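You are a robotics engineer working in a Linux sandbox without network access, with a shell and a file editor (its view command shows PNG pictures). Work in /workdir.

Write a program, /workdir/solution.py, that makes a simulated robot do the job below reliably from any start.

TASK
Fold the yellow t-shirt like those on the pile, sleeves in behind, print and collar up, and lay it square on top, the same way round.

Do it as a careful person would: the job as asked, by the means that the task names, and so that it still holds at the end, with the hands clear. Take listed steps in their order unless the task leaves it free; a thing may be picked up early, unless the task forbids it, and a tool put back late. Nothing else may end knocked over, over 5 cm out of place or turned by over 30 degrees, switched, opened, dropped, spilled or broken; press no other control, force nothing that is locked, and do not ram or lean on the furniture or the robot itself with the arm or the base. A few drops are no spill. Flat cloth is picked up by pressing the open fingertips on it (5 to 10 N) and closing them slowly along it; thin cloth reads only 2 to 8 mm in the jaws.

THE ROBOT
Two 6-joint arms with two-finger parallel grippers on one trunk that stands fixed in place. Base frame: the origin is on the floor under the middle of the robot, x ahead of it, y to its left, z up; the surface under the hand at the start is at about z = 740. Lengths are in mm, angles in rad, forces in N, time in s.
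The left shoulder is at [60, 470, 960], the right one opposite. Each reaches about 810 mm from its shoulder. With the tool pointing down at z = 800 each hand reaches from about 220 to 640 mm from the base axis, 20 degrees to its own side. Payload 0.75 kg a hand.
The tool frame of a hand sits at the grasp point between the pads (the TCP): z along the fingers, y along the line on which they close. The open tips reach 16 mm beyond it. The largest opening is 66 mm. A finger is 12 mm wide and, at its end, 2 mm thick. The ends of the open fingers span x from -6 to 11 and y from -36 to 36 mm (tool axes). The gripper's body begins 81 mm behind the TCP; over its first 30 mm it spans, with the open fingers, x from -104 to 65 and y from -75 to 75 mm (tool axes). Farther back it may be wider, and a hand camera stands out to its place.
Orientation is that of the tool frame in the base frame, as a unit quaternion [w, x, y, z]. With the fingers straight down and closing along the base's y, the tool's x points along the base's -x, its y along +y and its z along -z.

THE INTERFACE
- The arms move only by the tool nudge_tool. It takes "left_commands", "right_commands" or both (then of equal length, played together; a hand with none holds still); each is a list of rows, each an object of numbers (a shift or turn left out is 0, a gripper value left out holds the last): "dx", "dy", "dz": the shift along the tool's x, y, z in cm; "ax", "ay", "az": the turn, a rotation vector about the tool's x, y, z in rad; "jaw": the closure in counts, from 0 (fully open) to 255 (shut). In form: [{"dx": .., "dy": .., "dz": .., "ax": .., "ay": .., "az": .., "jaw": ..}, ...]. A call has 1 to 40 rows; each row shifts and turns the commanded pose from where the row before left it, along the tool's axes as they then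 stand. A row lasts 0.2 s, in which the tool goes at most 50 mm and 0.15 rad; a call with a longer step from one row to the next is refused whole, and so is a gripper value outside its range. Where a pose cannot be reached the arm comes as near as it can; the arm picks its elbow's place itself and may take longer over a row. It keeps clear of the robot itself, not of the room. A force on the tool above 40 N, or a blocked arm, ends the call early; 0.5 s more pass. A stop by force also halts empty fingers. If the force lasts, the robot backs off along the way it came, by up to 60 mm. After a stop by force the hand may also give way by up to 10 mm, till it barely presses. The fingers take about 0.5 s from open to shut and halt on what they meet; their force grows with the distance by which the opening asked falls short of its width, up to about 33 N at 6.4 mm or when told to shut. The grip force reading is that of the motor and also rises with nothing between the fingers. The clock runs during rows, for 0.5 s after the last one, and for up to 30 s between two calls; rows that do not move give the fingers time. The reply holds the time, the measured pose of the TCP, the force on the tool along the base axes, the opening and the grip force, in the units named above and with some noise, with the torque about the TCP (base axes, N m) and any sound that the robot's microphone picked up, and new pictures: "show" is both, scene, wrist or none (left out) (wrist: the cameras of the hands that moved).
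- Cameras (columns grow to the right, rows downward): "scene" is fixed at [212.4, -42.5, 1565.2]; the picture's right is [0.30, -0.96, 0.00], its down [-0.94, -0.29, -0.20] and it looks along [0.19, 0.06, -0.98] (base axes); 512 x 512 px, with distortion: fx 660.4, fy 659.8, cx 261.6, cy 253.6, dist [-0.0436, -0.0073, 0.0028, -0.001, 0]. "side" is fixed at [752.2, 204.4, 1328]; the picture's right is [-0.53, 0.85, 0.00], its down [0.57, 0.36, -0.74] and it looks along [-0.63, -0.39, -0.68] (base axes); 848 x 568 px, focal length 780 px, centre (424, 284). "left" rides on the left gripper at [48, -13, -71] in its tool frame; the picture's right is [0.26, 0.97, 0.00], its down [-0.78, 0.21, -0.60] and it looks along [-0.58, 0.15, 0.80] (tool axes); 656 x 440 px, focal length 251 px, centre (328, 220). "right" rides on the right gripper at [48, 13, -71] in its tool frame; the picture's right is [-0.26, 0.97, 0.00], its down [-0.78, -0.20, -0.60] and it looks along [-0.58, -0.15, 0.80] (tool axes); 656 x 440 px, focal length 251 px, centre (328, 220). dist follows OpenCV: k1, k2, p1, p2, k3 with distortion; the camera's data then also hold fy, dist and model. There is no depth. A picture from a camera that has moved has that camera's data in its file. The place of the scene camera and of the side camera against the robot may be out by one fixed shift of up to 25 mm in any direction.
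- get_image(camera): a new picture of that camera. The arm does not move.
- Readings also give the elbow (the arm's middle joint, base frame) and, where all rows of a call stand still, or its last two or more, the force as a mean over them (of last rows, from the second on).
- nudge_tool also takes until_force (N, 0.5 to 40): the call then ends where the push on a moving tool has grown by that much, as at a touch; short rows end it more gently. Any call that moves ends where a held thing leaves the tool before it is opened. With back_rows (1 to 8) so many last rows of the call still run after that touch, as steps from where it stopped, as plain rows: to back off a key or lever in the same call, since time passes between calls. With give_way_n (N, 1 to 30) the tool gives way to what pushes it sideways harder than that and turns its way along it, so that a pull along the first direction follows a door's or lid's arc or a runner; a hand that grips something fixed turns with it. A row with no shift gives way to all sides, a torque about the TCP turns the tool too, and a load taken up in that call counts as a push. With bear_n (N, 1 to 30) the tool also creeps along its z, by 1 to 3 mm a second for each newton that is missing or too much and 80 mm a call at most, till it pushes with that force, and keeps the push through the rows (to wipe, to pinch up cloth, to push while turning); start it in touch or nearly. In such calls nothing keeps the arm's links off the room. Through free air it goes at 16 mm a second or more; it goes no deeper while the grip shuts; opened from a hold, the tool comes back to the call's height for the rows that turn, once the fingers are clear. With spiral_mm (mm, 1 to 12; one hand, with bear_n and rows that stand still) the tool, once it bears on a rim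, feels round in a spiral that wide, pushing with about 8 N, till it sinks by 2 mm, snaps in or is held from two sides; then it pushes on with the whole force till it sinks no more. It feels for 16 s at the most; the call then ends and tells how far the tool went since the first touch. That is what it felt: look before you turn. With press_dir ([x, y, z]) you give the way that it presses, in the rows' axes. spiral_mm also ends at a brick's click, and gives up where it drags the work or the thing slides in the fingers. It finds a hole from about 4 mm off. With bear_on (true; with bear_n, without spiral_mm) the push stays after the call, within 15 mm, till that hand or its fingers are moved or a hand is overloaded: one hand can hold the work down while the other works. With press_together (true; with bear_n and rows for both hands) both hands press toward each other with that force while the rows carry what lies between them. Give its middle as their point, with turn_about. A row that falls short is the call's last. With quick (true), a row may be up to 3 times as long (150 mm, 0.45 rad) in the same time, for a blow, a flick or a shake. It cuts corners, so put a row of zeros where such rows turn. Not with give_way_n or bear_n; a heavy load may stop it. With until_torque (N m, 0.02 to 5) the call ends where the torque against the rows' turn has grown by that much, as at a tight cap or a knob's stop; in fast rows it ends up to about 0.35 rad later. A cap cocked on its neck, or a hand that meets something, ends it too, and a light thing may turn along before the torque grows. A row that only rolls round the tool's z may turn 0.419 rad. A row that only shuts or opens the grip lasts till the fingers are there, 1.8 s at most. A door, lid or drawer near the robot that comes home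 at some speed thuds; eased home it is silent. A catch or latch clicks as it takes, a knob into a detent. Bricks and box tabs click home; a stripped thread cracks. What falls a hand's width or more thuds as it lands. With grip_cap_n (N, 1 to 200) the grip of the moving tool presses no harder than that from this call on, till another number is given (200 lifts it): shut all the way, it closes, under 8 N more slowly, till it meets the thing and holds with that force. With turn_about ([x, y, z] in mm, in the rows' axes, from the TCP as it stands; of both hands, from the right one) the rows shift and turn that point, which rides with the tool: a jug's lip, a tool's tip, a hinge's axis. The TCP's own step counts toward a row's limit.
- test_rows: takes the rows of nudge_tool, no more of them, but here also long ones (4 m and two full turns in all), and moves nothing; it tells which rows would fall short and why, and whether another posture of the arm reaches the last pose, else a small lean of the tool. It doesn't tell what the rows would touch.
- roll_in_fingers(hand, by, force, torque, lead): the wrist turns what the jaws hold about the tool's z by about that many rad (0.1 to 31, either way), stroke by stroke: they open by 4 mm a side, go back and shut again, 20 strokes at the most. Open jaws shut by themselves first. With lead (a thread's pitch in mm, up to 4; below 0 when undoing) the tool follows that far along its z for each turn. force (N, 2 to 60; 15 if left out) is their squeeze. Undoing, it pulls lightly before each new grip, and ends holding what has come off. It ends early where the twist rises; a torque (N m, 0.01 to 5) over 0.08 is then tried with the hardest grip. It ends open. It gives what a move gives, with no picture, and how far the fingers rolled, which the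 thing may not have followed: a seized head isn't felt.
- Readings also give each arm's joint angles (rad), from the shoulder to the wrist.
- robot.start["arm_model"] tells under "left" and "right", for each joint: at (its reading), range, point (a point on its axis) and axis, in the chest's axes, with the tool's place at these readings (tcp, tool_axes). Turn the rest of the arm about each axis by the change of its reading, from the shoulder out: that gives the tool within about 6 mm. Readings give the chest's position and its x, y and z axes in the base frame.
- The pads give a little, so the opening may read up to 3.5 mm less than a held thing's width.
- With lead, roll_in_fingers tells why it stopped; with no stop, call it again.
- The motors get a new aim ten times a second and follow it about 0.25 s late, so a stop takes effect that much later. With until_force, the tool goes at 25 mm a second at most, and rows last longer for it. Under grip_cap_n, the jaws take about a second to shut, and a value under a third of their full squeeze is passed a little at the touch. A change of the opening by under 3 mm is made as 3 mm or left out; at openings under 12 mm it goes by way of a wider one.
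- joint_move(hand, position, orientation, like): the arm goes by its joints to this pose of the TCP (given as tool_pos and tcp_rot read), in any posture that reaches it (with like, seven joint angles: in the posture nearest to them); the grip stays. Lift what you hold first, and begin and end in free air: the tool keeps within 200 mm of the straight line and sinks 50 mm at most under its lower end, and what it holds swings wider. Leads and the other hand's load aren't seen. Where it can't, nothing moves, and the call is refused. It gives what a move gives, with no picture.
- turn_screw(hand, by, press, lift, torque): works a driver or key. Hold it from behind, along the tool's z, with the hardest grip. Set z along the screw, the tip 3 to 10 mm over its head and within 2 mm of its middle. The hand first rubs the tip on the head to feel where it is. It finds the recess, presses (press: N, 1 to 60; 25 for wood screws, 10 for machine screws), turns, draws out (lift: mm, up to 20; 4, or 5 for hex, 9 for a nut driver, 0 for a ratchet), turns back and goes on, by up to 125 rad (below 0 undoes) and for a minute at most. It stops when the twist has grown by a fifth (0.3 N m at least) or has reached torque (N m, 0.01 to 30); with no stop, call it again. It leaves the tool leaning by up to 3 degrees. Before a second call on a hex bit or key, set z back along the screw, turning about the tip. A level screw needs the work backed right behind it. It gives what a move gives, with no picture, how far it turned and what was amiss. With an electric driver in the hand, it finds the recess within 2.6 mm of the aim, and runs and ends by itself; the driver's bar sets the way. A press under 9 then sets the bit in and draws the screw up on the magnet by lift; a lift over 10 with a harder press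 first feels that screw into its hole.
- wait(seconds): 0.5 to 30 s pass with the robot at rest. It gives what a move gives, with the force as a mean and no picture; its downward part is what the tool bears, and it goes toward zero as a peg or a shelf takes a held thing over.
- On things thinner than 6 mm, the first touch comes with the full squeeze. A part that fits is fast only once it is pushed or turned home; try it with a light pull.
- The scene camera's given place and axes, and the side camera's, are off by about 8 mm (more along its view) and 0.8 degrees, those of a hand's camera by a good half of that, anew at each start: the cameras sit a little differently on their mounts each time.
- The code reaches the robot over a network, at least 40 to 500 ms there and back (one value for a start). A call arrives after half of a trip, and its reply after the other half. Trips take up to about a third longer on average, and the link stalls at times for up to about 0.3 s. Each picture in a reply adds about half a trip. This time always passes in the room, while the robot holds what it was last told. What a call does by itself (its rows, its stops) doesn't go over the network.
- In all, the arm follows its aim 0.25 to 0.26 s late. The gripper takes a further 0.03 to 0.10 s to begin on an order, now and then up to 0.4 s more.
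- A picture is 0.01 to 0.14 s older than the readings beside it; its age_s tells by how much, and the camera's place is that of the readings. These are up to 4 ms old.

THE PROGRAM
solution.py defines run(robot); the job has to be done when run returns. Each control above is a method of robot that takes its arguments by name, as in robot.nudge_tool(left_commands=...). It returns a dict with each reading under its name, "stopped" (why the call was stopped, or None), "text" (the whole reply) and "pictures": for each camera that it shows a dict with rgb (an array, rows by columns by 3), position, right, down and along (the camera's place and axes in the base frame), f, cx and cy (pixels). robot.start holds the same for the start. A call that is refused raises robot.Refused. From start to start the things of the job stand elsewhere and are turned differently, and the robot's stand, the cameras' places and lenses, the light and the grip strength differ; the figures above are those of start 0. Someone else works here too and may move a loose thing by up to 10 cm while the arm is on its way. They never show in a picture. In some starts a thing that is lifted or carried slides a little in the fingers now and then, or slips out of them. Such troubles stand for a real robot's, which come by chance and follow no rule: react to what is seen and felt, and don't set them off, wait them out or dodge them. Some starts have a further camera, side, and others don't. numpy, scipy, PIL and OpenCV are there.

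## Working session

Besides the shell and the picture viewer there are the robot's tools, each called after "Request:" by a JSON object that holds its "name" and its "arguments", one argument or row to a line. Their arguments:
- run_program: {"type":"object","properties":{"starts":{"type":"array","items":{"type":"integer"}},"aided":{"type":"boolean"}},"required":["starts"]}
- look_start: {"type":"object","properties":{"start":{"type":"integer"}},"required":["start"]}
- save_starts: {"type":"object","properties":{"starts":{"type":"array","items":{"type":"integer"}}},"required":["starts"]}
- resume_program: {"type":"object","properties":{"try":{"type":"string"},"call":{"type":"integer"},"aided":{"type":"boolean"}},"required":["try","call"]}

Start 0 reads:
time_s: 0.0
left_tool_pos: [339.0, 99.6, 1002.9]
left_tcp_rot: [-0.007, 0.003, 1.0, 0.009]
left_wrist_force: [0.6, -0.1, 0.0]
left_ft_torque: [0.05, 0.03, 0.01]
left_opening: 65.9
left_grip_force: 0.0
left_joint angles: [0.925, 0.387, 0.0, 1.227, 0.002, 1.552, 0.92]
left_elbow: [161.8, 336.0, 1215.0]
right_tool_pos: [361.5, -208.9, 1023.1]
right_tcp_rot: [-0.007, -0.002, 1.0, -0.005]
right_wrist_force: [0.0, 0.8, 0.0]
right_ft_torque: [-0.03, -0.02, -0.01]
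right_opening: 65.9
right_grip_force: 0.0
right_joint angles: [0.714, 0.15, 0.0, 1.504, 0.002, 1.506, 0.709]
right_elbow: [137.9, -402.1, 1248.1]
chest position: [-0.1, 0.0, 960.1]
chest axes: [[1.0, -0.0004, 0.0], [0.0004, 1.0, 0.0], [0.0, 0.0, 1.0]]
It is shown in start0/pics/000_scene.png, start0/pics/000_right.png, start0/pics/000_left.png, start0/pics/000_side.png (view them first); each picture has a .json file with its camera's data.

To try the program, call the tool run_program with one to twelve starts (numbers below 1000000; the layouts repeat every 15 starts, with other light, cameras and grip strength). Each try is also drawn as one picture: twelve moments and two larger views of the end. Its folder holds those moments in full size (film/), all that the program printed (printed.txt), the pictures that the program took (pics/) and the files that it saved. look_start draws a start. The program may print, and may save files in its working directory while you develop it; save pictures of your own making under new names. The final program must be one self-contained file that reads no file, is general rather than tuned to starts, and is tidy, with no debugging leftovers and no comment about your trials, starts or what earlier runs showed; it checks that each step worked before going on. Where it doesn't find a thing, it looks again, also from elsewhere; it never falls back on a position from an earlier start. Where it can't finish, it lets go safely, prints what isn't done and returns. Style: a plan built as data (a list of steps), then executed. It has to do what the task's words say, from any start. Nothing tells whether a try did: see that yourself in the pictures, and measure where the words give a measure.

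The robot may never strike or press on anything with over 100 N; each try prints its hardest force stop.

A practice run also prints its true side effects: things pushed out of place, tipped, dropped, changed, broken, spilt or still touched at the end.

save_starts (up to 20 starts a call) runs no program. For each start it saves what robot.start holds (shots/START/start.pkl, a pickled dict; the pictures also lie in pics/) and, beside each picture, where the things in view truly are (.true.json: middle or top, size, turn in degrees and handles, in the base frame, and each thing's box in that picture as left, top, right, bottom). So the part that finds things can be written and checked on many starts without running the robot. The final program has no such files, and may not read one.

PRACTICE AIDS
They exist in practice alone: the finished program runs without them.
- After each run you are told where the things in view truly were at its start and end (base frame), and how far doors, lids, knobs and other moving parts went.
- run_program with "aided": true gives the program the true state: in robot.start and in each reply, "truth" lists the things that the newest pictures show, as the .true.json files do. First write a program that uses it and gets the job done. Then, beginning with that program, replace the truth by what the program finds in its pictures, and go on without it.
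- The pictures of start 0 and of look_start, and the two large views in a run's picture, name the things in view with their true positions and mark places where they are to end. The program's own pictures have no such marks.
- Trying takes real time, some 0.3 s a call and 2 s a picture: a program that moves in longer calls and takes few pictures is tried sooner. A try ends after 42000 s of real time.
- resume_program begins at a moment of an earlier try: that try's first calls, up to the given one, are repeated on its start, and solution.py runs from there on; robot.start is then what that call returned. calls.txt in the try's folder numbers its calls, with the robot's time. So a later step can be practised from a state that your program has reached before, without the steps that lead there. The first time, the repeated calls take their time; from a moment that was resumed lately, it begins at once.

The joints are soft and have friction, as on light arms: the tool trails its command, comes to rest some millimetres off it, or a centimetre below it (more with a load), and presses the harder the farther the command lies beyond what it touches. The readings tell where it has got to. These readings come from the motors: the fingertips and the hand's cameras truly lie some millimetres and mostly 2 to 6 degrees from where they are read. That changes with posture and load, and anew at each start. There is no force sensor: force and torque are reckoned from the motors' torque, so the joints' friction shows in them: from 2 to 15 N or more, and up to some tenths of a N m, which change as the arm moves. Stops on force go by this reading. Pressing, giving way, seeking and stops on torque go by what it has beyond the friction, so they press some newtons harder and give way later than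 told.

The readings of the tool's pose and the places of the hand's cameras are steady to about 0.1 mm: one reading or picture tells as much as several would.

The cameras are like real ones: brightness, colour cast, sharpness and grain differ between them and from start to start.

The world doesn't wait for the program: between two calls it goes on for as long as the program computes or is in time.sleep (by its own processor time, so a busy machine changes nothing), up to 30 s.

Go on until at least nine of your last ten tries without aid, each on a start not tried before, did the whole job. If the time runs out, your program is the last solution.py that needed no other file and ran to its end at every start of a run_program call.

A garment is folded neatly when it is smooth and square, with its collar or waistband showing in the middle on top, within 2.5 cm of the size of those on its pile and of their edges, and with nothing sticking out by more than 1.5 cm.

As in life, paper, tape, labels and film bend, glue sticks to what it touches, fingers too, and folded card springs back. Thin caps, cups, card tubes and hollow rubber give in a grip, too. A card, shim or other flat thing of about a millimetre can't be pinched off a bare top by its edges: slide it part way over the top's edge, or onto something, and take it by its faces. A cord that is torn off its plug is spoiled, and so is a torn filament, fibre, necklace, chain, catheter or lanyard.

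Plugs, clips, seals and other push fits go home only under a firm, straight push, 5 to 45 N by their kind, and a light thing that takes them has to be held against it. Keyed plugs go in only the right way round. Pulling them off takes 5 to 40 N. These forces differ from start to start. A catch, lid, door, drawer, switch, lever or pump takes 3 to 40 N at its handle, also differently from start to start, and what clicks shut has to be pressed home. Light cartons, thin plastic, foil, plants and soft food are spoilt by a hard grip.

```bash
cd /workdir; ls -laR . | head -50; cat start0/pics/*.json; nproc; free -g; python3 -c "import cv2, scipy, numpy; print(cv2.__version__, scipy.__version__, numpy.__version__)"; pip list 2>/dev/null
```

```text
.:
total 16
drwxr-xr-x  4 agent agent 4096 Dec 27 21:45 .
drwxr-xr-x 22 root  root  4096 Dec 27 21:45 ..
drwxr-xr-x  2 agent agent 4096 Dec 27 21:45 pics
drwxr-xr-x  3 agent agent 4096 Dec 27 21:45 start0

./pics:
total 8
drwxr-xr-x 2 agent agent 4096 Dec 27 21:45 .
drwxr-xr-x 4 agent agent 4096 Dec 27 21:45 ..

./start0:
total 12
drwxr-xr-x 3 agent agent 4096 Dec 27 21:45 .
drwxr-xr-x 4 agent agent 4096 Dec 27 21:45 ..
drwxr-xr-x 2 agent agent 4096 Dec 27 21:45 pics

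./start0/pics:
total 1764
drwxr-xr-x 2 agent agent   4096 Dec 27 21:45 .
drwxr-xr-x 3 agent agent   4096 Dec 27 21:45 ..
-rw-r--r-- 1 agent agent    195 Jan  1  1970 000_left.json
-rw-r--r-- 1 agent agent 386771 Jan  1  1970 000_left.png
-rw-r--r-- 1 agent agent    199 Jan  1  1970 000_right.json
-rw-r--r-- 1 agent agent 313022 Jan  1  1970 000_right.png
-rw-r--r-- 1 agent agent    274 Jan  1  1970 000_scene.json
-rw-r--r-- 1 agent agent 362680 Jan  1  1970 000_scene.png
-rw-r--r-- 1 agent agent    196 Jan  1  1970 000_side.json
-rw-r--r-- 1 agent agent 710088 Jan  1  1970 000_side.png
{"position": [291.0, 86.2, 1074.7], "right": [-0.2522, 0.9675, 0.0208], "down": [0.7841, 0.1916, 0.5903], "along": [0.5671, 0.1652, -0.8069], "f": 251.3, "cx": 328.0, "cy": 220.0, "age_s": 0.019}{"position": [313.6, -195.5, 1094.7], "right": [0.2513, 0.9678, -0.0138], "down": [0.7845, -0.1953, 0.5885], "along": [0.5669, -0.1587, -0.8084], "f": 251.3, "cx": 328.0, "cy": 220.0, "age_s": 0.031}{"position": [212.4, -42.5, 1565.2], "right": [0.296, -0.9552, 0.0], "down": [-0.9363, -0.2901, -0.1982], "along": [0.1893, 0.0586, -0.9802], "f": 660.4, "cx": 261.6, "cy": 253.6, "fy": 659.8, "dist": [-0.0436, -0.0073, 0.0028, -0.001, 0], "model": "radial", "age_s": 0.082}{"position": [752.2, 204.4, 1328.0], "right": [-0.5295, 0.8483, 0.0], "down": [0.5729, 0.3576, -0.7375], "along": [-0.6257, -0.3905, -0.6753], "f": 780.3, "cx": 424.0, "cy": 284.0, "age_s": 0.122}2
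               total        used        free      shared  buff/cache   available
Mem:               3           0           3           0           0           3
Swap:              0           0           0
4.12.0 1.16.1 2.3.5
```

View /workdir/start0/pics/000_scene.png

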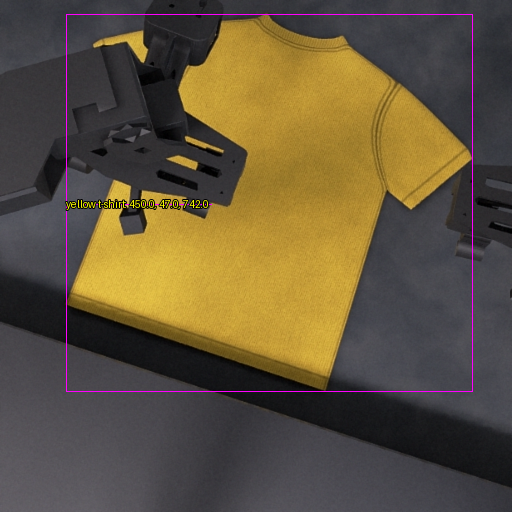

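View /workdir/start0/pics/000_side.png

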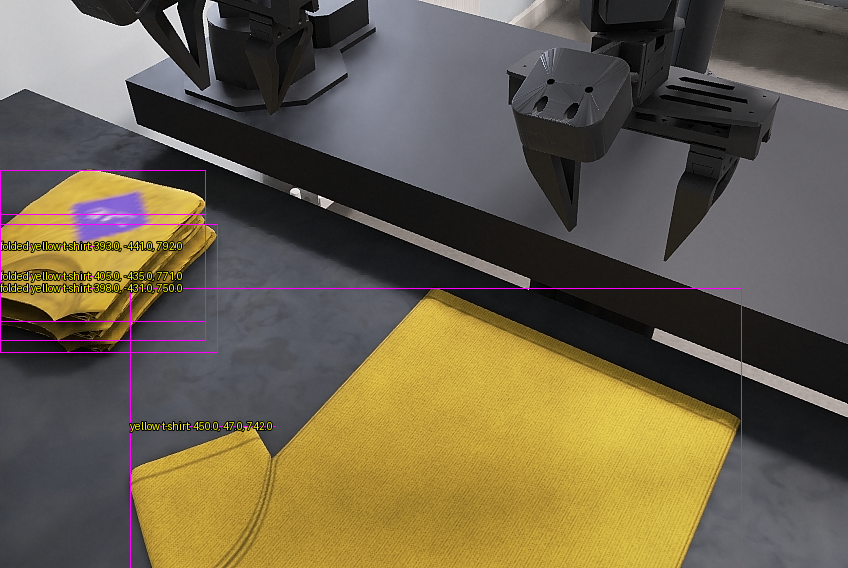

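View /workdir/start0/pics/000_left.png

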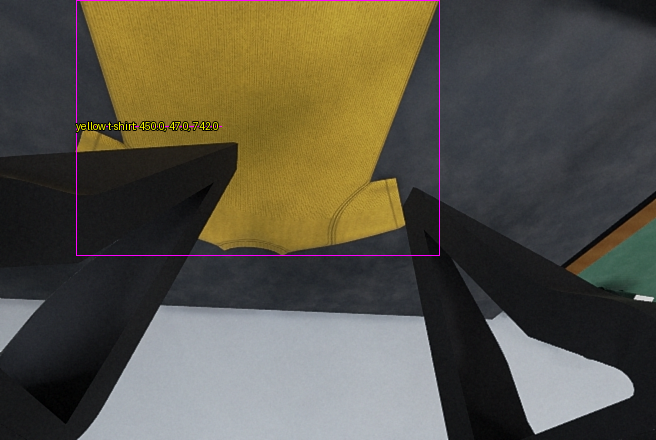

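View /workdir/start0/pics/000_right.png

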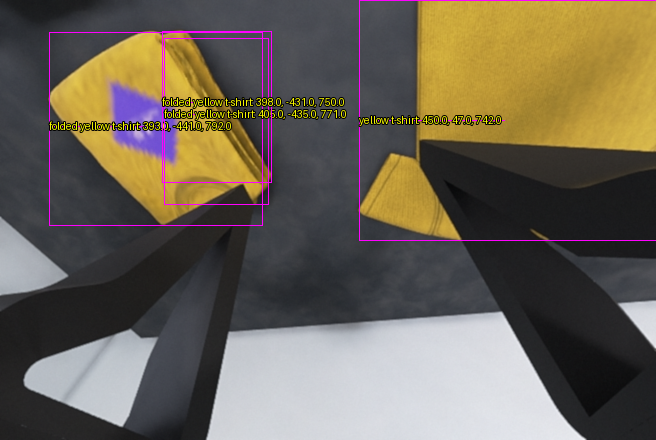

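Request:
{"name": "save_starts", "arguments": {
  "starts": [0,1,2,3,4,5,6,7,8,9,10,11,12,13,14]
}}

```text
shots/0: start.pkl, pics/000_scene.true.json, pics/000_right.true.json, pics/000_left.true.json, pics/000_side.true.json
shots/1: start.pkl, pics/000_scene.true.json, pics/000_right.true.json, pics/000_left.true.json, pics/000_side.true.json
shots/2: start.pkl, pics/000_scene.true.json, pics/000_right.true.json, pics/000_left.true.json, pics/000_side.true.json
shots/3: start.pkl, pics/000_scene.true.json, pics/000_right.true.json, pics/000_left.true.json, pics/000_side.true.json
shots/4: start.pkl, pics/000_scene.true.json, pics/000_right.true.json, pics/000_left.true.json, pics/000_side.true.json
shots/5: start.pkl, pics/000_scene.true.json, pics/000_right.true.json, pics/000_left.true.json, pics/000_side.true.json
shots/6: start.pkl, pics/000_scene.true.json, pics/000_right.true.json, pics/000_left.true.json, pics/000_side.true.json
shots/7: start.pkl, pics/000_scene.true.json, pics/000_right.true.json, pics/000_left.true.json, pics/000_side.true.json
shots/8: start.pkl, pics/000_scene.true.json, pics/000_right.true.json, pics/000_left.true.json, pics/000_side.true.json
shots/9: start.pkl, pics/000_scene.true.json, pics/000_right.true.json, pics/000_left.true.json, pics/000_side.true.json
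shots/10: start.pkl, pics/000_scene.true.json, pics/000_right.true.json, pics/000_left.true.json, pics/000_side.true.json
shots/11: start.pkl, pics/000_scene.true.json, pics/000_right.true.json, pics/000_left.true.json, pics/000_side.true.json
shots/12: start.pkl, pics/000_scene.true.json, pics/000_right.true.json, pics/000_left.true.json, pics/000_side.true.json
shots/13: start.pkl, pics/000_scene.true.json, pics/000_right.true.json, pics/000_left.true.json, pics/000_side.true.json
shots/14: start.pkl, pics/000_scene.true.json, pics/000_right.true.json, pics/000_left.true.json, pics/000_side.true.json
```

```bash
cd /workdir; python3 -c "
import pickle, json, numpy as np
s=pickle.load(open('shots/0/start.pkl','rb'))
def show(d,ind=0):
    for k,v in d.items():
        if isinstance(v,dict):
            print(' '*ind+k+':'); show(v,ind+2)
        elif isinstance(v,np.ndarray): print(' '*ind+k, v.shape, v.dtype)
        else: print(' '*ind+k, repr(v)[:3000])
show(s)
"
ls shots/0/pics; for c in scene right left side; do cat shots/0/pics/000_$c.true.json; echo; done
```

```text
stopped None
text 'time_s: 0.0\nleft_tool_pos: [339.0, 99.6, 1002.9]\nleft_tcp_rot: [-0.007, 0.003, 1.0, 0.009]\nleft_wrist_force: [0.6, -0.1, 0.0]\nleft_ft_torque: [0.05, 0.03, 0.01]\nleft_opening: 65.9\nleft_grip_force: 0.0\nleft_joint angles: [0.925, 0.387, 0.0, 1.227, 0.002, 1.552, 0.92]\nleft_elbow: [161.8, 336.0, 1215.0]\nright_tool_pos: [361.5, -208.9, 1023.1]\nright_tcp_rot: [-0.007, -0.002, 1.0, -0.005]\nright_wrist_force: [0.0, 0.8, 0.0]\nright_ft_torque: [-0.03, -0.02, -0.01]\nright_opening: 65.9\nright_grip_force: 0.0\nright_joint angles: [0.714, 0.15, 0.0, 1.504, 0.002, 1.506, 0.709]\nright_elbow: [137.9, -402.1, 1248.1]\nchest position: [-0.1, 0.0, 960.1]\nchest axes: [[1.0, -0.0004,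 0.0], [0.0004, 1.0, 0.0], [0.0, 0.0, 1.0]]'
time_s 0.0
left_tool_pos [339.0, 99.6, 1002.9]
left_tcp_rot [-0.007, 0.003, 1.0, 0.009]
left_wrist_force [0.6, -0.1, 0.0]
left_ft_torque [0.05, 0.03, 0.01]
left_opening 65.9
left_grip_force 0.0
left_joint angles [0.925, 0.387, 0.0, 1.227, 0.002, 1.552, 0.92]
left_elbow [161.8, 336.0, 1215.0]
right_tool_pos [361.5, -208.9, 1023.1]
right_tcp_rot [-0.007, -0.002, 1.0, -0.005]
right_wrist_force [0.0, 0.8, 0.0]
right_ft_torque [-0.03, -0.02, -0.01]
right_opening 65.9
right_grip_force 0.0
right_joint angles [0.714, 0.15, 0.0, 1.504, 0.002, 1.506, 0.709]
right_elbow [137.9, -402.1, 1248.1]
chest position [-0.1, 0.0, 960.1]
chest axes [[1.0, -0.0004, 0.0], [0.0004, 1.0, 0.0], [0.0, 0.0, 1.0]]
pictures:
  scene:
    position (3,) float64
    right (3,) float64
    down (3,) float64
    along (3,) float64
    f 660.4
    cx 261.6
    cy 253.6
    fy 659.8
    dist (5,) float64
    model 'radial'
    age_s 0.082
    rgb (512, 512, 3) uint8
  right:
    position (3,) float64
    right (3,) float64
    down (3,) float64
    along (3,) float64
    f 251.3
    cx 328.0
    cy 220.0
    age_s 0.031
    rgb (440, 656, 3) uint8
  left:
    position (3,) float64
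    right (3,) float64
    down (3,) float64
    along (3,) float64
    f 251.3
    cx 328.0
    cy 220.0
    age_s 0.019
    rgb (440, 656, 3) uint8
  side:
    position (3,) float64
    right (3,) float64
    down (3,) float64
    along (3,) float64
    f 780.3
    cx 424.0
    cy 284.0
    age_s 0.122
    rgb (568, 848, 3) uint8
arm_model:
  left:
    at [0.92433, 0.38711, 0.0, 1.22609, 0.0014, 1.5516, 0.91926]
    range [[-3.05433, 3.05433], [-1.81514, 1.22173], [0.0, 0.0], [0.03491, 3.10669], [-3.05433, 3.05433], [-1.8326, 2.19911], [-3.05433, 3.05433]]
    point [[60.0, 470.0, -48.0], [60.0, 470.0, 0.0], [60.0, 470.0, 0.0], [161.4, 335.6, 255.3], [281.8, 176.1, 246.8], [342.0, 96.3, 242.6], [340.4, 98.2, 137.9]]
    axis [[0.0, 0.0, -1.0], [0.7982, 0.6024, 0.0], [0.0, 0.0, 0.0], [0.7982, 0.6024, 0.0], [-0.6018, 0.7975, 0.0424], [0.7982, 0.6024, -0.0014], [0.0151, -0.0178, 0.9997]]
    slides [False, False, False, False, False, False, False]
    tcp [339.0, 99.9, 42.9]
    tool_axes [[-0.9999, 0.0041, 0.0144], [0.0044, 0.9998, 0.0177], [-0.0143, 0.0178, -0.9997]]
  right:
    at [0.71297, 0.15027, 0.0, 1.5043, 0.00157, 1.50604, 0.70773]
    range [[-3.05433, 3.05433], [-1.81514, 1.22173], [0.0, 0.0], [0.03491, 3.10669], [-3.05433, 3.05433], [-1.8326, 2.19911], [-3.05433, 3.05433]]
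    point [[60.0, -470.0, -48.1], [60.0, -470.0, 0.0], [60.0, -470.0, 0.0], [138.5, -402.1, 287.7], [289.3, -271.7, 270.9], [364.6, -206.6, 262.6], [363.0, -207.7, 157.8]]
    axis [[0.0, 0.0, 1.0], [-0.6541, 0.7564, 0.0], [0.0, 0.0, 0.0], [-0.6541, 0.7564, 0.0], [0.7537, 0.6518, -0.0838], [-0.654, 0.7565, 0.0015], [-0.0155, -0.0114, -0.9998]]
    slides [False, False, False, False, False, False, False]
    tcp [361.6, -208.8, 62.9]
    tool_axes [[-0.9999, -0.0043, 0.0147], [-0.0045, 0.9999, -0.0113], [-0.0147, -0.0114, -0.9998]]
000_left.json
000_left.png
000_left.true.json
000_right.json
000_right.png
000_right.true.json
000_scene.json
000_scene.png
000_scene.true.json
000_side.json
000_side.png
000_side.true.json
{"time_s": 0.0, "things": [{"name": "yellow t-shirt", "centre": [450.0, 47.0, 742.0], "corners": [[217.0, -118.0, 742.0], [563.0, -207.0, 743.0], [567.0, 298.0, 743.0], [220.0, 215.0, 742.0]], "top_z": 749.0, "own_corners": [[217.0, -118.0, 742.0], [220.0, 215.0, 742.0], [567.0, 298.0, 743.0], [563.0, -207.0, 743.0]], "lies_open": 1.0, "neck": [653.0, 45.0, 742.0], "box": [66, 14, 472, 391]}, {"name": "folded yellow t-shirt", "centre": [393.0, -441.0, 792.0], "size": [189.0, 229.0, 21.0], "yaw": -79.0, "tilt": 0, "foot_top_z": [782.0, 802.0]}, {"name": "folded yellow t-shirt", "centre": [405.0, -435.0, 771.0], "size": [189.0, 229.0, 21.0], "yaw": -78.0, "tilt": 0, "foot_top_z": [758.0, 783.0]}, {"name": "folded yellow t-shirt", "centre": [398.0, -431.0, 750.0], "size": [189.0, 229.0, 21.0], "yaw": -81.0, "tilt": 0, "foot_top_z": [738.0, 762.0]}]}
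{"time_s": 0.0, "things": [{"name": "yellow t-shirt", "centre": [450.0, 47.0, 742.0], "corners": [[217.0, -118.0, 742.0], [563.0, -207.0, 743.0], [567.0, 298.0, 743.0], [220.0, 215.0, 742.0]], "top_z": 749.0, "own_corners": [[217.0, -118.0, 742.0], [220.0, 215.0, 742.0], [567.0, 298.0, 743.0], [563.0, -207.0, 743.0]], "lies_open": 1.0, "neck": [653.0, 45.0, 742.0], "box": [359, 0, 656, 240]}, {"name": "folded yellow t-shirt", "centre": [393.0, -441.0, 792.0], "size": [189.0, 229.0, 21.0], "yaw": -79.0, "tilt": 0, "foot_top_z": [782.0, 802.0], "box": [49, 32, 262, 225]}, {"name": "folded yellow t-shirt", "centre": [405.0, -435.0, 771.0], "size": [189.0, 229.0, 21.0], "yaw": -78.0, "tilt": 0, "foot_top_z": [758.0, 783.0], "box": [164, 38, 268, 204]}, {"name": "folded yellow t-shirt", "centre": [398.0, -431.0, 750.0], "size": [189.0, 229.0, 21.0], "yaw": -81.0, "tilt": 0, "foot_top_z": [738.0, 762.0], "box": [162, 31, 271, 182]}]}
{"time_s": 0.0, "things": [{"name": "yellow t-shirt", "centre": [450.0, 47.0, 742.0], "corners": [[217.0, -118.0, 742.0], [563.0, -207.0, 743.0], [567.0, 298.0, 743.0], [220.0, 215.0, 742.0]], "top_z": 749.0, "own_corners": [[217.0, -118.0, 742.0], [220.0, 215.0, 742.0], [567.0, 298.0, 743.0], [563.0, -207.0, 743.0]], "lies_open": 1.0, "neck": [653.0, 45.0, 742.0], "box": [76, 0, 439, 255]}, {"name": "folded yellow t-shirt", "centre": [393.0, -441.0, 792.0], "size": [189.0, 229.0, 21.0], "yaw": -79.0, "tilt": 0, "foot_top_z": [782.0, 802.0]}, {"name": "folded yellow t-shirt", "centre": [405.0, -435.0, 771.0], "size": [189.0, 229.0, 21.0], "yaw": -78.0, "tilt": 0, "foot_top_z": [758.0, 783.0]}, {"name": "folded yellow t-shirt", "centre": [398.0, -431.0, 750.0], "size": [189.0, 229.0, 21.0], "yaw": -81.0, "tilt": 0, "foot_top_z": [738.0, 762.0]}]}
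{"time_s": 0.0, "things": [{"name": "yellow t-shirt", "centre": [450.0, 47.0, 742.0], "corners": [[217.0, -118.0, 742.0], [563.0, -207.0, 743.0], [567.0, 298.0, 743.0], [220.0, 215.0, 742.0]], "top_z": 749.0, "own_corners": [[217.0, -118.0, 742.0], [220.0, 215.0, 742.0], [567.0, 298.0, 743.0], [563.0, -207.0, 743.0]], "lies_open": 1.0, "neck": [653.0, 45.0, 742.0], "box": [130, 288, 741, 568]}, {"name": "folded yellow t-shirt", "centre": [393.0, -441.0, 792.0], "size": [189.0, 229.0, 21.0], "yaw": -79.0, "tilt": 0, "foot_top_z": [782.0, 802.0], "box": [0, 170, 205, 321]}, {"name": "folded yellow t-shirt", "centre": [405.0, -435.0, 771.0], "size": [189.0, 229.0, 21.0], "yaw": -78.0, "tilt": 0, "foot_top_z": [758.0, 783.0], "box": [0, 214, 205, 340]}, {"name": "folded yellow t-shirt", "centre": [398.0, -431.0, 750.0], "size": [189.0, 229.0, 21.0], "yaw": -81.0, "tilt": 0, "foot_top_z": [738.0, 762.0], "box": [0, 224, 217, 352]}]}
```

```bash
cd /workdir; python3 -c "
import pickle, json, numpy as np,glob
for i in range(15):
    s=pickle.load(open(f'shots/{i}/start.pkl','rb'))
    print(i, s['left_tool_pos'], s['right_tool_pos'], s['chest position'] if 'chest position' in s else None, s['pictures']['scene']['position'], s['pictures']['scene']['along'],s['pictures']['scene']['f'], list(s['pictures']))
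    seen={}
    for f in glob.glob(f'shots/{i}/pics/*.true.json'):
        d=json.load(open(f))
        for t in (d if isinstance(d,list) else d.get('things',d)):
            t=dict(t); t.pop('box',None)
            seen[json.dumps(t)]=1
    for k in sorted(seen): print('   ',k)
"
```

```text
0 [339.0, 99.6, 1002.9] [361.5, -208.9, 1023.1] [-0.1, 0.0, 960.1] [ 212.4  -42.5 1565.2] [ 0.1893  0.0586 -0.9802] 660.4 ['scene', 'right', 'left', 'side']
    {"name": "folded yellow t-shirt", "centre": [393.0, -441.0, 792.0], "size": [189.0, 229.0, 21.0], "yaw": -79.0, "tilt": 0, "foot_top_z": [782.0, 802.0]}
    {"name": "folded yellow t-shirt", "centre": [398.0, -431.0, 750.0], "size": [189.0, 229.0, 21.0], "yaw": -81.0, "tilt": 0, "foot_top_z": [738.0, 762.0]}
    {"name": "folded yellow t-shirt", "centre": [405.0, -435.0, 771.0], "size": [189.0, 229.0, 21.0], "yaw": -78.0, "tilt": 0, "foot_top_z": [758.0, 783.0]}
    {"name": "yellow t-shirt", "centre": [450.0, 47.0, 742.0], "corners": [[217.0, -118.0, 742.0], [563.0, -207.0, 743.0], [567.0, 298.0, 743.0], [220.0, 215.0, 742.0]], "top_z": 749.0, "own_corners": [[217.0, -118.0, 742.0], [220.0, 215.0, 742.0], [567.0, 298.0, 743.0], [563.0, -207.0, 743.0]], "lies_open": 1.0, "neck": [653.0, 45.0, 742.0]}
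1 [346.8, 63.8, 968.4] [311.7, -167.4, 1065.5] [-0.1, -0.1, 959.8] [  50.5   51.8 1506.9] [ 0.4088 -0.1624 -0.8981] 660.4 ['scene', 'right', 'left', 'side']
    {"name": "folded yellow t-shirt", "centre": [373.0, -454.0, 792.0], "size": [189.0, 229.0, 21.0], "yaw": -113.0, "tilt": 0, "foot_top_z": [782.0, 802.0]}
    {"name": "folded yellow t-shirt", "centre": [376.0, -449.0, 750.0], "size": [189.0, 229.0, 21.0], "yaw": -114.0, "tilt": 0, "foot_top_z": [738.0, 762.0]}
    {"name": "folded yellow t-shirt", "centre": [380.0, -459.0, 771.0], "size": [189.0, 229.0, 21.0], "yaw": -112.0, "tilt": 0, "foot_top_z": [758.0, 783.0]}
    {"name": "yellow t-shirt", "centre": [427.0, -38.0, 742.0], "corners": [[200.0, -210.0, 742.0], [548.0, -288.0, 743.0], [536.0, 217.0, 743.0], [192.0, 123.0, 742.0]], "top_z": 748.0, "own_corners": [[200.0, -210.0, 742.0], [192.0, 123.0, 742.0], [536.0, 217.0, 743.0], [548.0, -288.0, 743.0]], "lies_open": 1.0, "neck": [630.0, -33.0, 742.0]}
2 [333.6, 117.5, 1032.2] [343.4, -238.3, 1070.8] [-0.1, 0.2, 960.0] [ 181.5   -6.2 1553.8] [ 0.2455 -0.0849 -0.9657] 651.9 ['scene', 'right', 'left', 'side']
    {"name": "folded yellow t-shirt", "centre": [368.0, -488.0, 792.0], "size": [189.0, 229.0, 21.0], "yaw": -88.0, "tilt": 0, "foot_top_z": [782.0, 802.0]}
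    {"name": "folded yellow t-shirt", "centre": [373.0, -484.0, 750.0], "size": [189.0, 229.0, 21.0], "yaw": -89.0, "tilt": 0, "foot_top_z": [738.0, 762.0]}
    {"name": "folded yellow t-shirt", "centre": [380.0, -488.0, 771.0], "size": [189.0, 229.0, 21.0], "yaw": -87.0, "tilt": 0, "foot_top_z": [758.0, 783.0]}
    {"name": "yellow t-shirt", "centre": [441.0, -34.0, 742.0], "corners": [[538.0, -293.0, 743.0], [573.0, 210.0, 743.0], [221.0, 148.0, 742.0], [199.0, -184.0, 742.0]], "top_z": 749.0, "own_corners": [[199.0, -184.0, 742.0], [221.0, 148.0, 742.0], [573.0, 210.0, 743.0], [538.0, -293.0, 743.0]], "lies_open": 1.0, "neck": [643.0, -47.0, 742.0]}
3 [436.4, 370.3, 1042.3] [348.5, -44.3, 966.4] [-0.0, -0.1, 960.0] [ 103.6   70.7 1554.9] [ 0.3711  0.1169 -0.9212] 660.4 ['scene', 'right', 'left', 'side']
    {"name": "folded yellow t-shirt", "centre": [412.0, -341.0, 792.0], "size": [189.0, 229.0, 21.0], "yaw": -100.0, "tilt": 0, "foot_top_z": [782.0, 802.0]}
    {"name": "folded yellow t-shirt", "centre": [416.0, -345.0, 750.0], "size": [189.0, 229.0, 21.0], "yaw": -101.0, "tilt": 0, "foot_top_z": [738.0, 762.0]}
    {"name": "folded yellow t-shirt", "centre": [421.0, -351.0, 771.0], "size": [189.0, 229.0, 21.0], "yaw": -99.0, "tilt": 0, "foot_top_z": [758.0, 783.0]}
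    {"name": "yellow t-shirt", "centre": [462.0, 154.0, 742.0], "corners": [[279.0, -65.0, 742.0], [636.0, -62.0, 743.0], [510.0, 426.0, 743.0], [196.0, 257.0, 742.0]], "top_z": 748.0, "own_corners": [[279.0, -65.0, 742.0], [196.0, 257.0, 742.0], [510.0, 426.0, 743.0], [636.0, -62.0, 743.0]], "lies_open": 1.0, "neck": [658.0, 204.0, 742.0]}
4 [371.2, 192.6, 1021.9] [390.3, -145.0, 976.2] [0.2, 0.0, 959.9] [ 300.7   67.9 1566.8] [ 0.0235 -0.0733 -0.997 ] 660.4 ['scene', 'right', 'left', 'side']
    {"name": "folded yellow t-shirt", "centre": [351.0, -304.0, 792.0], "size": [189.0, 229.0, 21.0], "yaw": -88.0, "tilt": 0, "foot_top_z": [782.0, 802.0]}
    {"name": "folded yellow t-shirt", "centre": [357.0, -300.0, 750.0], "size": [189.0, 229.0, 21.0], "yaw": -89.0, "tilt": 0, "foot_top_z": [738.0, 762.0]}
    {"name": "folded yellow t-shirt", "centre": [364.0, -303.0, 771.0], "size": [189.0, 229.0, 21.0], "yaw": -87.0, "tilt": 0, "foot_top_z": [758.0, 783.0]}
    {"name": "yellow t-shirt", "centre": [470.0, 106.0, 742.0], "corners": [[576.0, -150.0, 743.0], [593.0, 354.0, 743.0], [244.0, 280.0, 742.0], [233.0, -53.0, 742.0]], "top_z": 750.0, "own_corners": [[233.0, -53.0, 742.0], [244.0, 280.0, 742.0], [593.0, 354.0, 743.0], [576.0, -150.0, 743.0]], "lies_open": 1.0, "neck": [673.0, 99.0, 742.0]}
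5 [345.3, 73.7, 1017.9] [350.1, -227.8, 1034.1] [-0.0, 0.1, 959.9] [ 152.2 -107.4 1544.7] [ 0.2337  0.0265 -0.972 ] 660.4 ['scene', 'right', 'left', 'side']
    {"name": "folded yellow t-shirt", "centre": [323.0, -476.0, 792.0], "size": [189.0, 229.0, 21.0], "yaw": -89.0, "tilt": 0, "foot_top_z": [782.0, 802.0]}
    {"name": "folded yellow t-shirt", "centre": [328.0, -472.0, 750.0], "size": [189.0, 229.0, 21.0], "yaw": -90.0, "tilt": 0, "foot_top_z": [738.0, 762.0]}
    {"name": "folded yellow t-shirt", "centre": [336.0, -476.0, 771.0], "size": [189.0, 229.0, 21.0], "yaw": -88.0, "tilt": 0, "foot_top_z": [758.0, 783.0]}
    {"name": "yellow t-shirt", "centre": [414.0, -38.0, 742.0], "corners": [[180.0, -201.0, 742.0], [525.0, -292.0, 743.0], [533.0, 212.0, 743.0], [185.0, 132.0, 742.0]], "top_z": 748.0, "own_corners": [[180.0, -201.0, 742.0], [185.0, 132.0, 742.0], [533.0, 212.0, 743.0], [525.0, -292.0, 743.0]], "lies_open": 1.0, "neck": [617.0, -42.0, 742.0]}
6 [352.0, 29.3, 998.7] [362.4, -270.4, 997.8] [0.1, -0.0, 960.1] [ 143.5 -259.8 1506.5] [ 0.3663  0.2839 -0.8861] 660.4 ['scene', 'right', 'left', 'side']
    {"name": "folded yellow t-shirt", "centre": [437.0, -528.0, 792.0], "size": [189.0, 229.0, 21.0], "yaw": -115.0, "tilt": 0, "foot_top_z": [782.0, 802.0]}
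    {"name": "folded yellow t-shirt", "centre": [440.0, -522.0, 750.0], "size": [189.0, 229.0, 21.0], "yaw": -117.0, "tilt": 0, "foot_top_z": [738.0, 762.0]}
    {"name": "folded yellow t-shirt", "centre": [443.0, -531.0, 771.0], "size": [189.0, 229.0, 21.0], "yaw": -114.0, "tilt": 0, "foot_top_z": [758.0, 783.0]}
    {"name": "yellow t-shirt", "centre": [427.0, -68.0, 742.0], "corners": [[196.0, -235.0, 742.0], [542.0, -320.0, 743.0], [542.0, 184.0, 743.0], [195.0, 98.0, 742.0]], "top_z": 748.0, "own_corners": [[196.0, -235.0, 742.0], [195.0, 98.0, 742.0], [542.0, 184.0, 743.0], [542.0, -320.0, 743.0]], "lies_open": 1.0, "neck": [630.0, -68.0, 742.0]}
7 [420.6, 227.5, 1000.1] [389.6, -148.3, 969.6] [0.0, 0.1, 960.0] [ 192.9   65.4 1572.3] [ 0.1869  0.0228 -0.9821] 540.4 ['scene', 'right', 'left', 'side']
    {"name": "folded yellow t-shirt", "centre": [334.0, -373.0, 792.0], "size": [189.0, 229.0, 21.0], "yaw": -111.0, "tilt": 0, "foot_top_z": [782.0, 802.0]}
    {"name": "folded yellow t-shirt", "centre": [337.0, -370.0, 750.0], "size": [189.0, 229.0, 21.0], "yaw": -113.0, "tilt": 0, "foot_top_z": [738.0, 762.0]}
    {"name": "folded yellow t-shirt", "centre": [342.0, -379.0, 771.0], "size": [189.0, 229.0, 21.0], "yaw": -110.0, "tilt": 0, "foot_top_z": [758.0, 783.0]}
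    {"name": "yellow t-shirt", "centre": [436.0, 70.0, 742.0], "corners": [[205.0, -97.0, 742.0], [552.0, -182.0, 743.0], [550.0, 323.0, 743.0], [204.0, 236.0, 742.0]], "top_z": 749.0, "own_corners": [[205.0, -97.0, 742.0], [204.0, 236.0, 742.0], [550.0, 323.0, 743.0], [552.0, -182.0, 743.0]], "lies_open": 1.0, "neck": [639.0, 70.0, 742.0]}
8 [351.9, 225.6, 1058.6] [337.3, -102.0, 968.9] [-0.0, 0.0, 960.0] [ 303.2  116.2 1551.1] [ 0.0231 -0.0856 -0.9961] 660.4 ['scene', 'right', 'left', 'side']
    {"name": "folded yellow t-shirt", "centre": [465.0, -332.0, 792.0], "size": [189.0, 229.0, 21.0], "yaw": -69.0, "tilt": 0, "foot_top_z": [782.0, 802.0]}
    {"name": "folded yellow t-shirt", "centre": [469.0, -328.0, 750.0], "size": [189.0, 229.0, 21.0], "yaw": -70.0, "tilt": 0, "foot_top_z": [738.0, 762.0]}
    {"name": "folded yellow t-shirt", "centre": [476.0, -333.0, 771.0], "size": [189.0, 229.0, 21.0], "yaw": -68.0, "tilt": 0, "foot_top_z": [758.0, 783.0]}
    {"name": "yellow t-shirt", "centre": [439.0, 106.0, 742.0], "corners": [[205.0, -57.0, 742.0], [549.0, -149.0, 743.0], [559.0, 356.0, 743.0], [211.0, 276.0, 742.0]], "top_z": 749.0, "own_corners": [[205.0, -57.0, 742.0], [211.0, 276.0, 742.0], [559.0, 356.0, 743.0], [549.0, -149.0, 743.0]], "lies_open": 1.0, "neck": [642.0, 102.0, 742.0]}
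9 [319.7, 151.1, 1066.6] [370.0, -191.8, 969.7] [0.0, 0.3, 960.0] [  90.1   -1.9 1520.9] [ 0.4127  0.0015 -0.9109] 660.4 ['scene', 'right', 'left', 'side']
    {"name": "folded yellow t-shirt", "centre": [339.0, -400.0, 792.0], "size": [189.0, 229.0, 21.0], "yaw": -69.0, "tilt": 0, "foot_top_z": [782.0, 802.0]}
    {"name": "folded yellow t-shirt", "centre": [342.0, -396.0, 750.0], "size": [189.0, 229.0, 21.0], "yaw": -70.0, "tilt": 0, "foot_top_z": [738.0, 762.0]}
    {"name": "folded yellow t-shirt", "centre": [350.0, -401.0, 771.0], "size": [189.0, 229.0, 21.0], "yaw": -68.0, "tilt": 0, "foot_top_z": [758.0, 783.0]}
    {"name": "yellow t-shirt", "centre": [429.0, 23.0, 742.0], "corners": [[515.0, -240.0, 743.0], [569.0, 261.0, 742.0], [217.0, 214.0, 742.0], [181.0, -117.0, 742.0]], "top_z": 749.0, "own_corners": [[181.0, -117.0, 742.0], [217.0, 214.0, 742.0], [569.0, 261.0, 742.0], [515.0, -240.0, 743.0]], "lies_open": 1.0, "neck": [631.0, 1.0, 742.0]}
10 [398.4, 282.1, 971.6] [280.2, -66.8, 944.0] [-0.1, -0.1, 959.9] [ 220.9   82.1 1541.9] [ 0.1591  0.1222 -0.9797] 639.7 ['scene', 'right', 'left', 'side']
    {"name": "folded yellow t-shirt", "centre": [399.0, -294.0, 792.0], "size": [189.0, 229.0, 21.0], "yaw": -95.0, "tilt": 0, "foot_top_z": [782.0, 802.0]}
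    {"name": "folded yellow t-shirt", "centre": [403.0, -296.0, 750.0], "size": [189.0, 229.0, 21.0], "yaw": -96.0, "tilt": 0, "foot_top_z": [738.0, 762.0]}
    {"name": "folded yellow t-shirt", "centre": [409.0, -300.0, 771.0], "size": [189.0, 229.0, 21.0], "yaw": -94.0, "tilt": 0, "foot_top_z": [758.0, 783.0]}
    {"name": "yellow t-shirt", "centre": [447.0, 139.0, 742.0], "corners": [[228.0, -43.0, 742.0], [580.0, -104.0, 743.0], [544.0, 399.0, 743.0], [204.0, 289.0, 742.0]], "top_z": 748.0, "own_corners": [[228.0, -43.0, 742.0], [204.0, 289.0, 742.0], [544.0, 399.0, 743.0], [580.0, -104.0, 743.0]], "lies_open": 1.0, "neck": [649.0, 154.0, 742.0]}
11 [316.8, 158.1, 1064.1] [327.0, -132.2, 1002.0] [-0.1, -0.0, 959.9] [ 148.3  -85.4 1534.3] [ 0.286   0.2349 -0.929 ] 660.4 ['scene', 'right', 'left', 'side']
    {"name": "folded yellow t-shirt", "centre": [421.0, -396.0, 792.0], "size": [189.0, 229.0, 21.0], "yaw": -105.0, "tilt": 0, "foot_top_z": [782.0, 802.0]}
    {"name": "folded yellow t-shirt", "centre": [425.0, -396.0, 750.0], "size": [189.0, 229.0, 21.0], "yaw": -106.0, "tilt": 0, "foot_top_z": [738.0, 762.0]}
    {"name": "folded yellow t-shirt", "centre": [430.0, -405.0, 771.0], "size": [189.0, 229.0, 21.0], "yaw": -103.0, "tilt": 0, "foot_top_z": [758.0, 783.0]}
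    {"name": "yellow t-shirt", "centre": [459.0, 93.0, 742.0], "corners": [[229.0, -75.0, 742.0], [576.0, -159.0, 743.0], [572.0, 346.0, 743.0], [227.0, 258.0, 742.0]], "top_z": 748.0, "own_corners": [[229.0, -75.0, 742.0], [227.0, 258.0, 742.0], [572.0, 346.0, 743.0], [576.0, -159.0, 743.0]], "lies_open": 1.0, "neck": [662.0, 94.0, 742.0]}
12 [354.2, 222.6, 1069.6] [338.0, -99.6, 975.1] [0.2, -0.1, 959.8] [ 456.2  -18.  1536.1] [-0.2523  0.0899 -0.9635] 660.4 ['scene', 'right', 'left', 'side']
    {"name": "folded yellow t-shirt", "centre": [352.0, -350.0, 792.0], "size": [189.0, 229.0, 21.0], "yaw": -84.0, "tilt": 0, "foot_top_z": [782.0, 802.0]}
    {"name": "folded yellow t-shirt", "centre": [358.0, -342.0, 750.0], "size": [189.0, 229.0, 21.0], "yaw": -86.0, "tilt": 0, "foot_top_z": [738.0, 762.0]}
    {"name": "folded yellow t-shirt", "centre": [365.0, -345.0, 771.0], "size": [189.0, 229.0, 21.0], "yaw": -83.0, "tilt": 0, "foot_top_z": [758.0, 783.0]}
    {"name": "yellow t-shirt", "centre": [437.0, 91.0, 742.0], "corners": [[525.0, -169.0, 742.0], [574.0, 331.0, 743.0], [222.0, 277.0, 742.0], [192.0, -55.0, 742.0]], "top_z": 752.0, "own_corners": [[192.0, -55.0, 742.0], [222.0, 277.0, 742.0], [574.0, 331.0, 743.0], [525.0, -169.0, 742.0]], "lies_open": 1.0, "neck": [639.0, 72.0, 742.0]}
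13 [352.8, 224.6, 1068.3] [333.3, -115.1, 1019.5] [-0.0, 0.0, 960.0] [ 180.4   61.6 1551.8] [ 0.2542 -0.0053 -0.9671] 634.4 ['scene', 'right', 'left', 'side']
    {"name": "folded yellow t-shirt", "centre": [359.0, -326.0, 792.0], "size": [189.0, 229.0, 21.0], "yaw": -75.0, "tilt": 0, "foot_top_z": [782.0, 802.0]}
    {"name": "folded yellow t-shirt", "centre": [364.0, -318.0, 750.0], "size": [189.0, 229.0, 21.0], "yaw": -77.0, "tilt": 0, "foot_top_z": [738.0, 762.0]}
    {"name": "folded yellow t-shirt", "centre": [371.0, -323.0, 771.0], "size": [189.0, 229.0, 21.0], "yaw": -74.0, "tilt": 0, "foot_top_z": [758.0, 783.0]}
    {"name": "yellow t-shirt", "centre": [431.0, 71.0, 742.0], "corners": [[520.0, -191.0, 743.0], [571.0, 311.0, 743.0], [217.0, 260.0, 742.0], [184.0, -71.0, 742.0]], "top_z": 748.0, "own_corners": [[184.0, -71.0, 742.0], [217.0, 260.0, 742.0], [571.0, 311.0, 743.0], [520.0, -191.0, 743.0]], "lies_open": 1.0, "neck": [633.0, 51.0, 742.0]}
14 [420.7, 314.0, 976.1] [345.3, -64.6, 963.5] [-0.1, 0.1, 960.1] [ 278.5    6.8 1540.6] [ 0.1289  0.2068 -0.9699] 660.4 ['scene', 'right', 'left', 'side']
    {"name": "folded yellow t-shirt", "centre": [462.0, -299.0, 792.0], "size": [189.0, 229.0, 21.0], "yaw": -97.0, "tilt": 0, "foot_top_z": [782.0, 802.0]}
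    {"name": "folded yellow t-shirt", "centre": [466.0, -303.0, 750.0], "size": [189.0, 229.0, 21.0], "yaw": -99.0, "tilt": 0, "foot_top_z": [738.0, 762.0]}
    {"name": "folded yellow t-shirt", "centre": [471.0, -307.0, 771.0], "size": [189.0, 229.0, 21.0], "yaw": -96.0, "tilt": 0, "foot_top_z": [758.0, 783.0]}
    {"name": "yellow t-shirt", "centre": [462.0, 153.0, 742.0], "corners": [[276.0, -63.0, 742.0], [633.0, -65.0, 743.0], [515.0, 426.0, 743.0], [198.0, 261.0, 742.0]], "top_z": 748.0, "own_corners": [[276.0, -63.0, 742.0], [198.0, 261.0, 742.0], [515.0, 426.0, 743.0], [633.0, -65.0, 743.0]], "lies_open": 1.0, "neck": [659.0, 201.0, 742.0]}
```

```bash
cd /workdir; mkdir -p tmp; python3 -c "
import pickle, numpy as np, cv2
for cam,sz,n in (('scene',(384,384),5),('side',(424,284),4),('right',(492,330),4),('left',(492,330),4)):
    ims=[]
    for i in range(15):
        s=pickle.load(open(f'shots/{i}/start.pkl','rb'))
        im=cv2.resize(s['pictures'][cam]['rgb'][:,:,::-1],sz,interpolation=cv2.INTER_AREA)
        cv2.putText(im,str(i),(5,20),0,0.7,(0,0,255),2)
        ims.append(im)
    while len(ims)%n: ims.append(ims[0]*0)
    cv2.imwrite(f'tmp/all_{cam}.png',np.vstack([np.hstack(ims[k:k+n]) for k in range(0,len(ims),n)]))
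"
```

```text
(no output)
```

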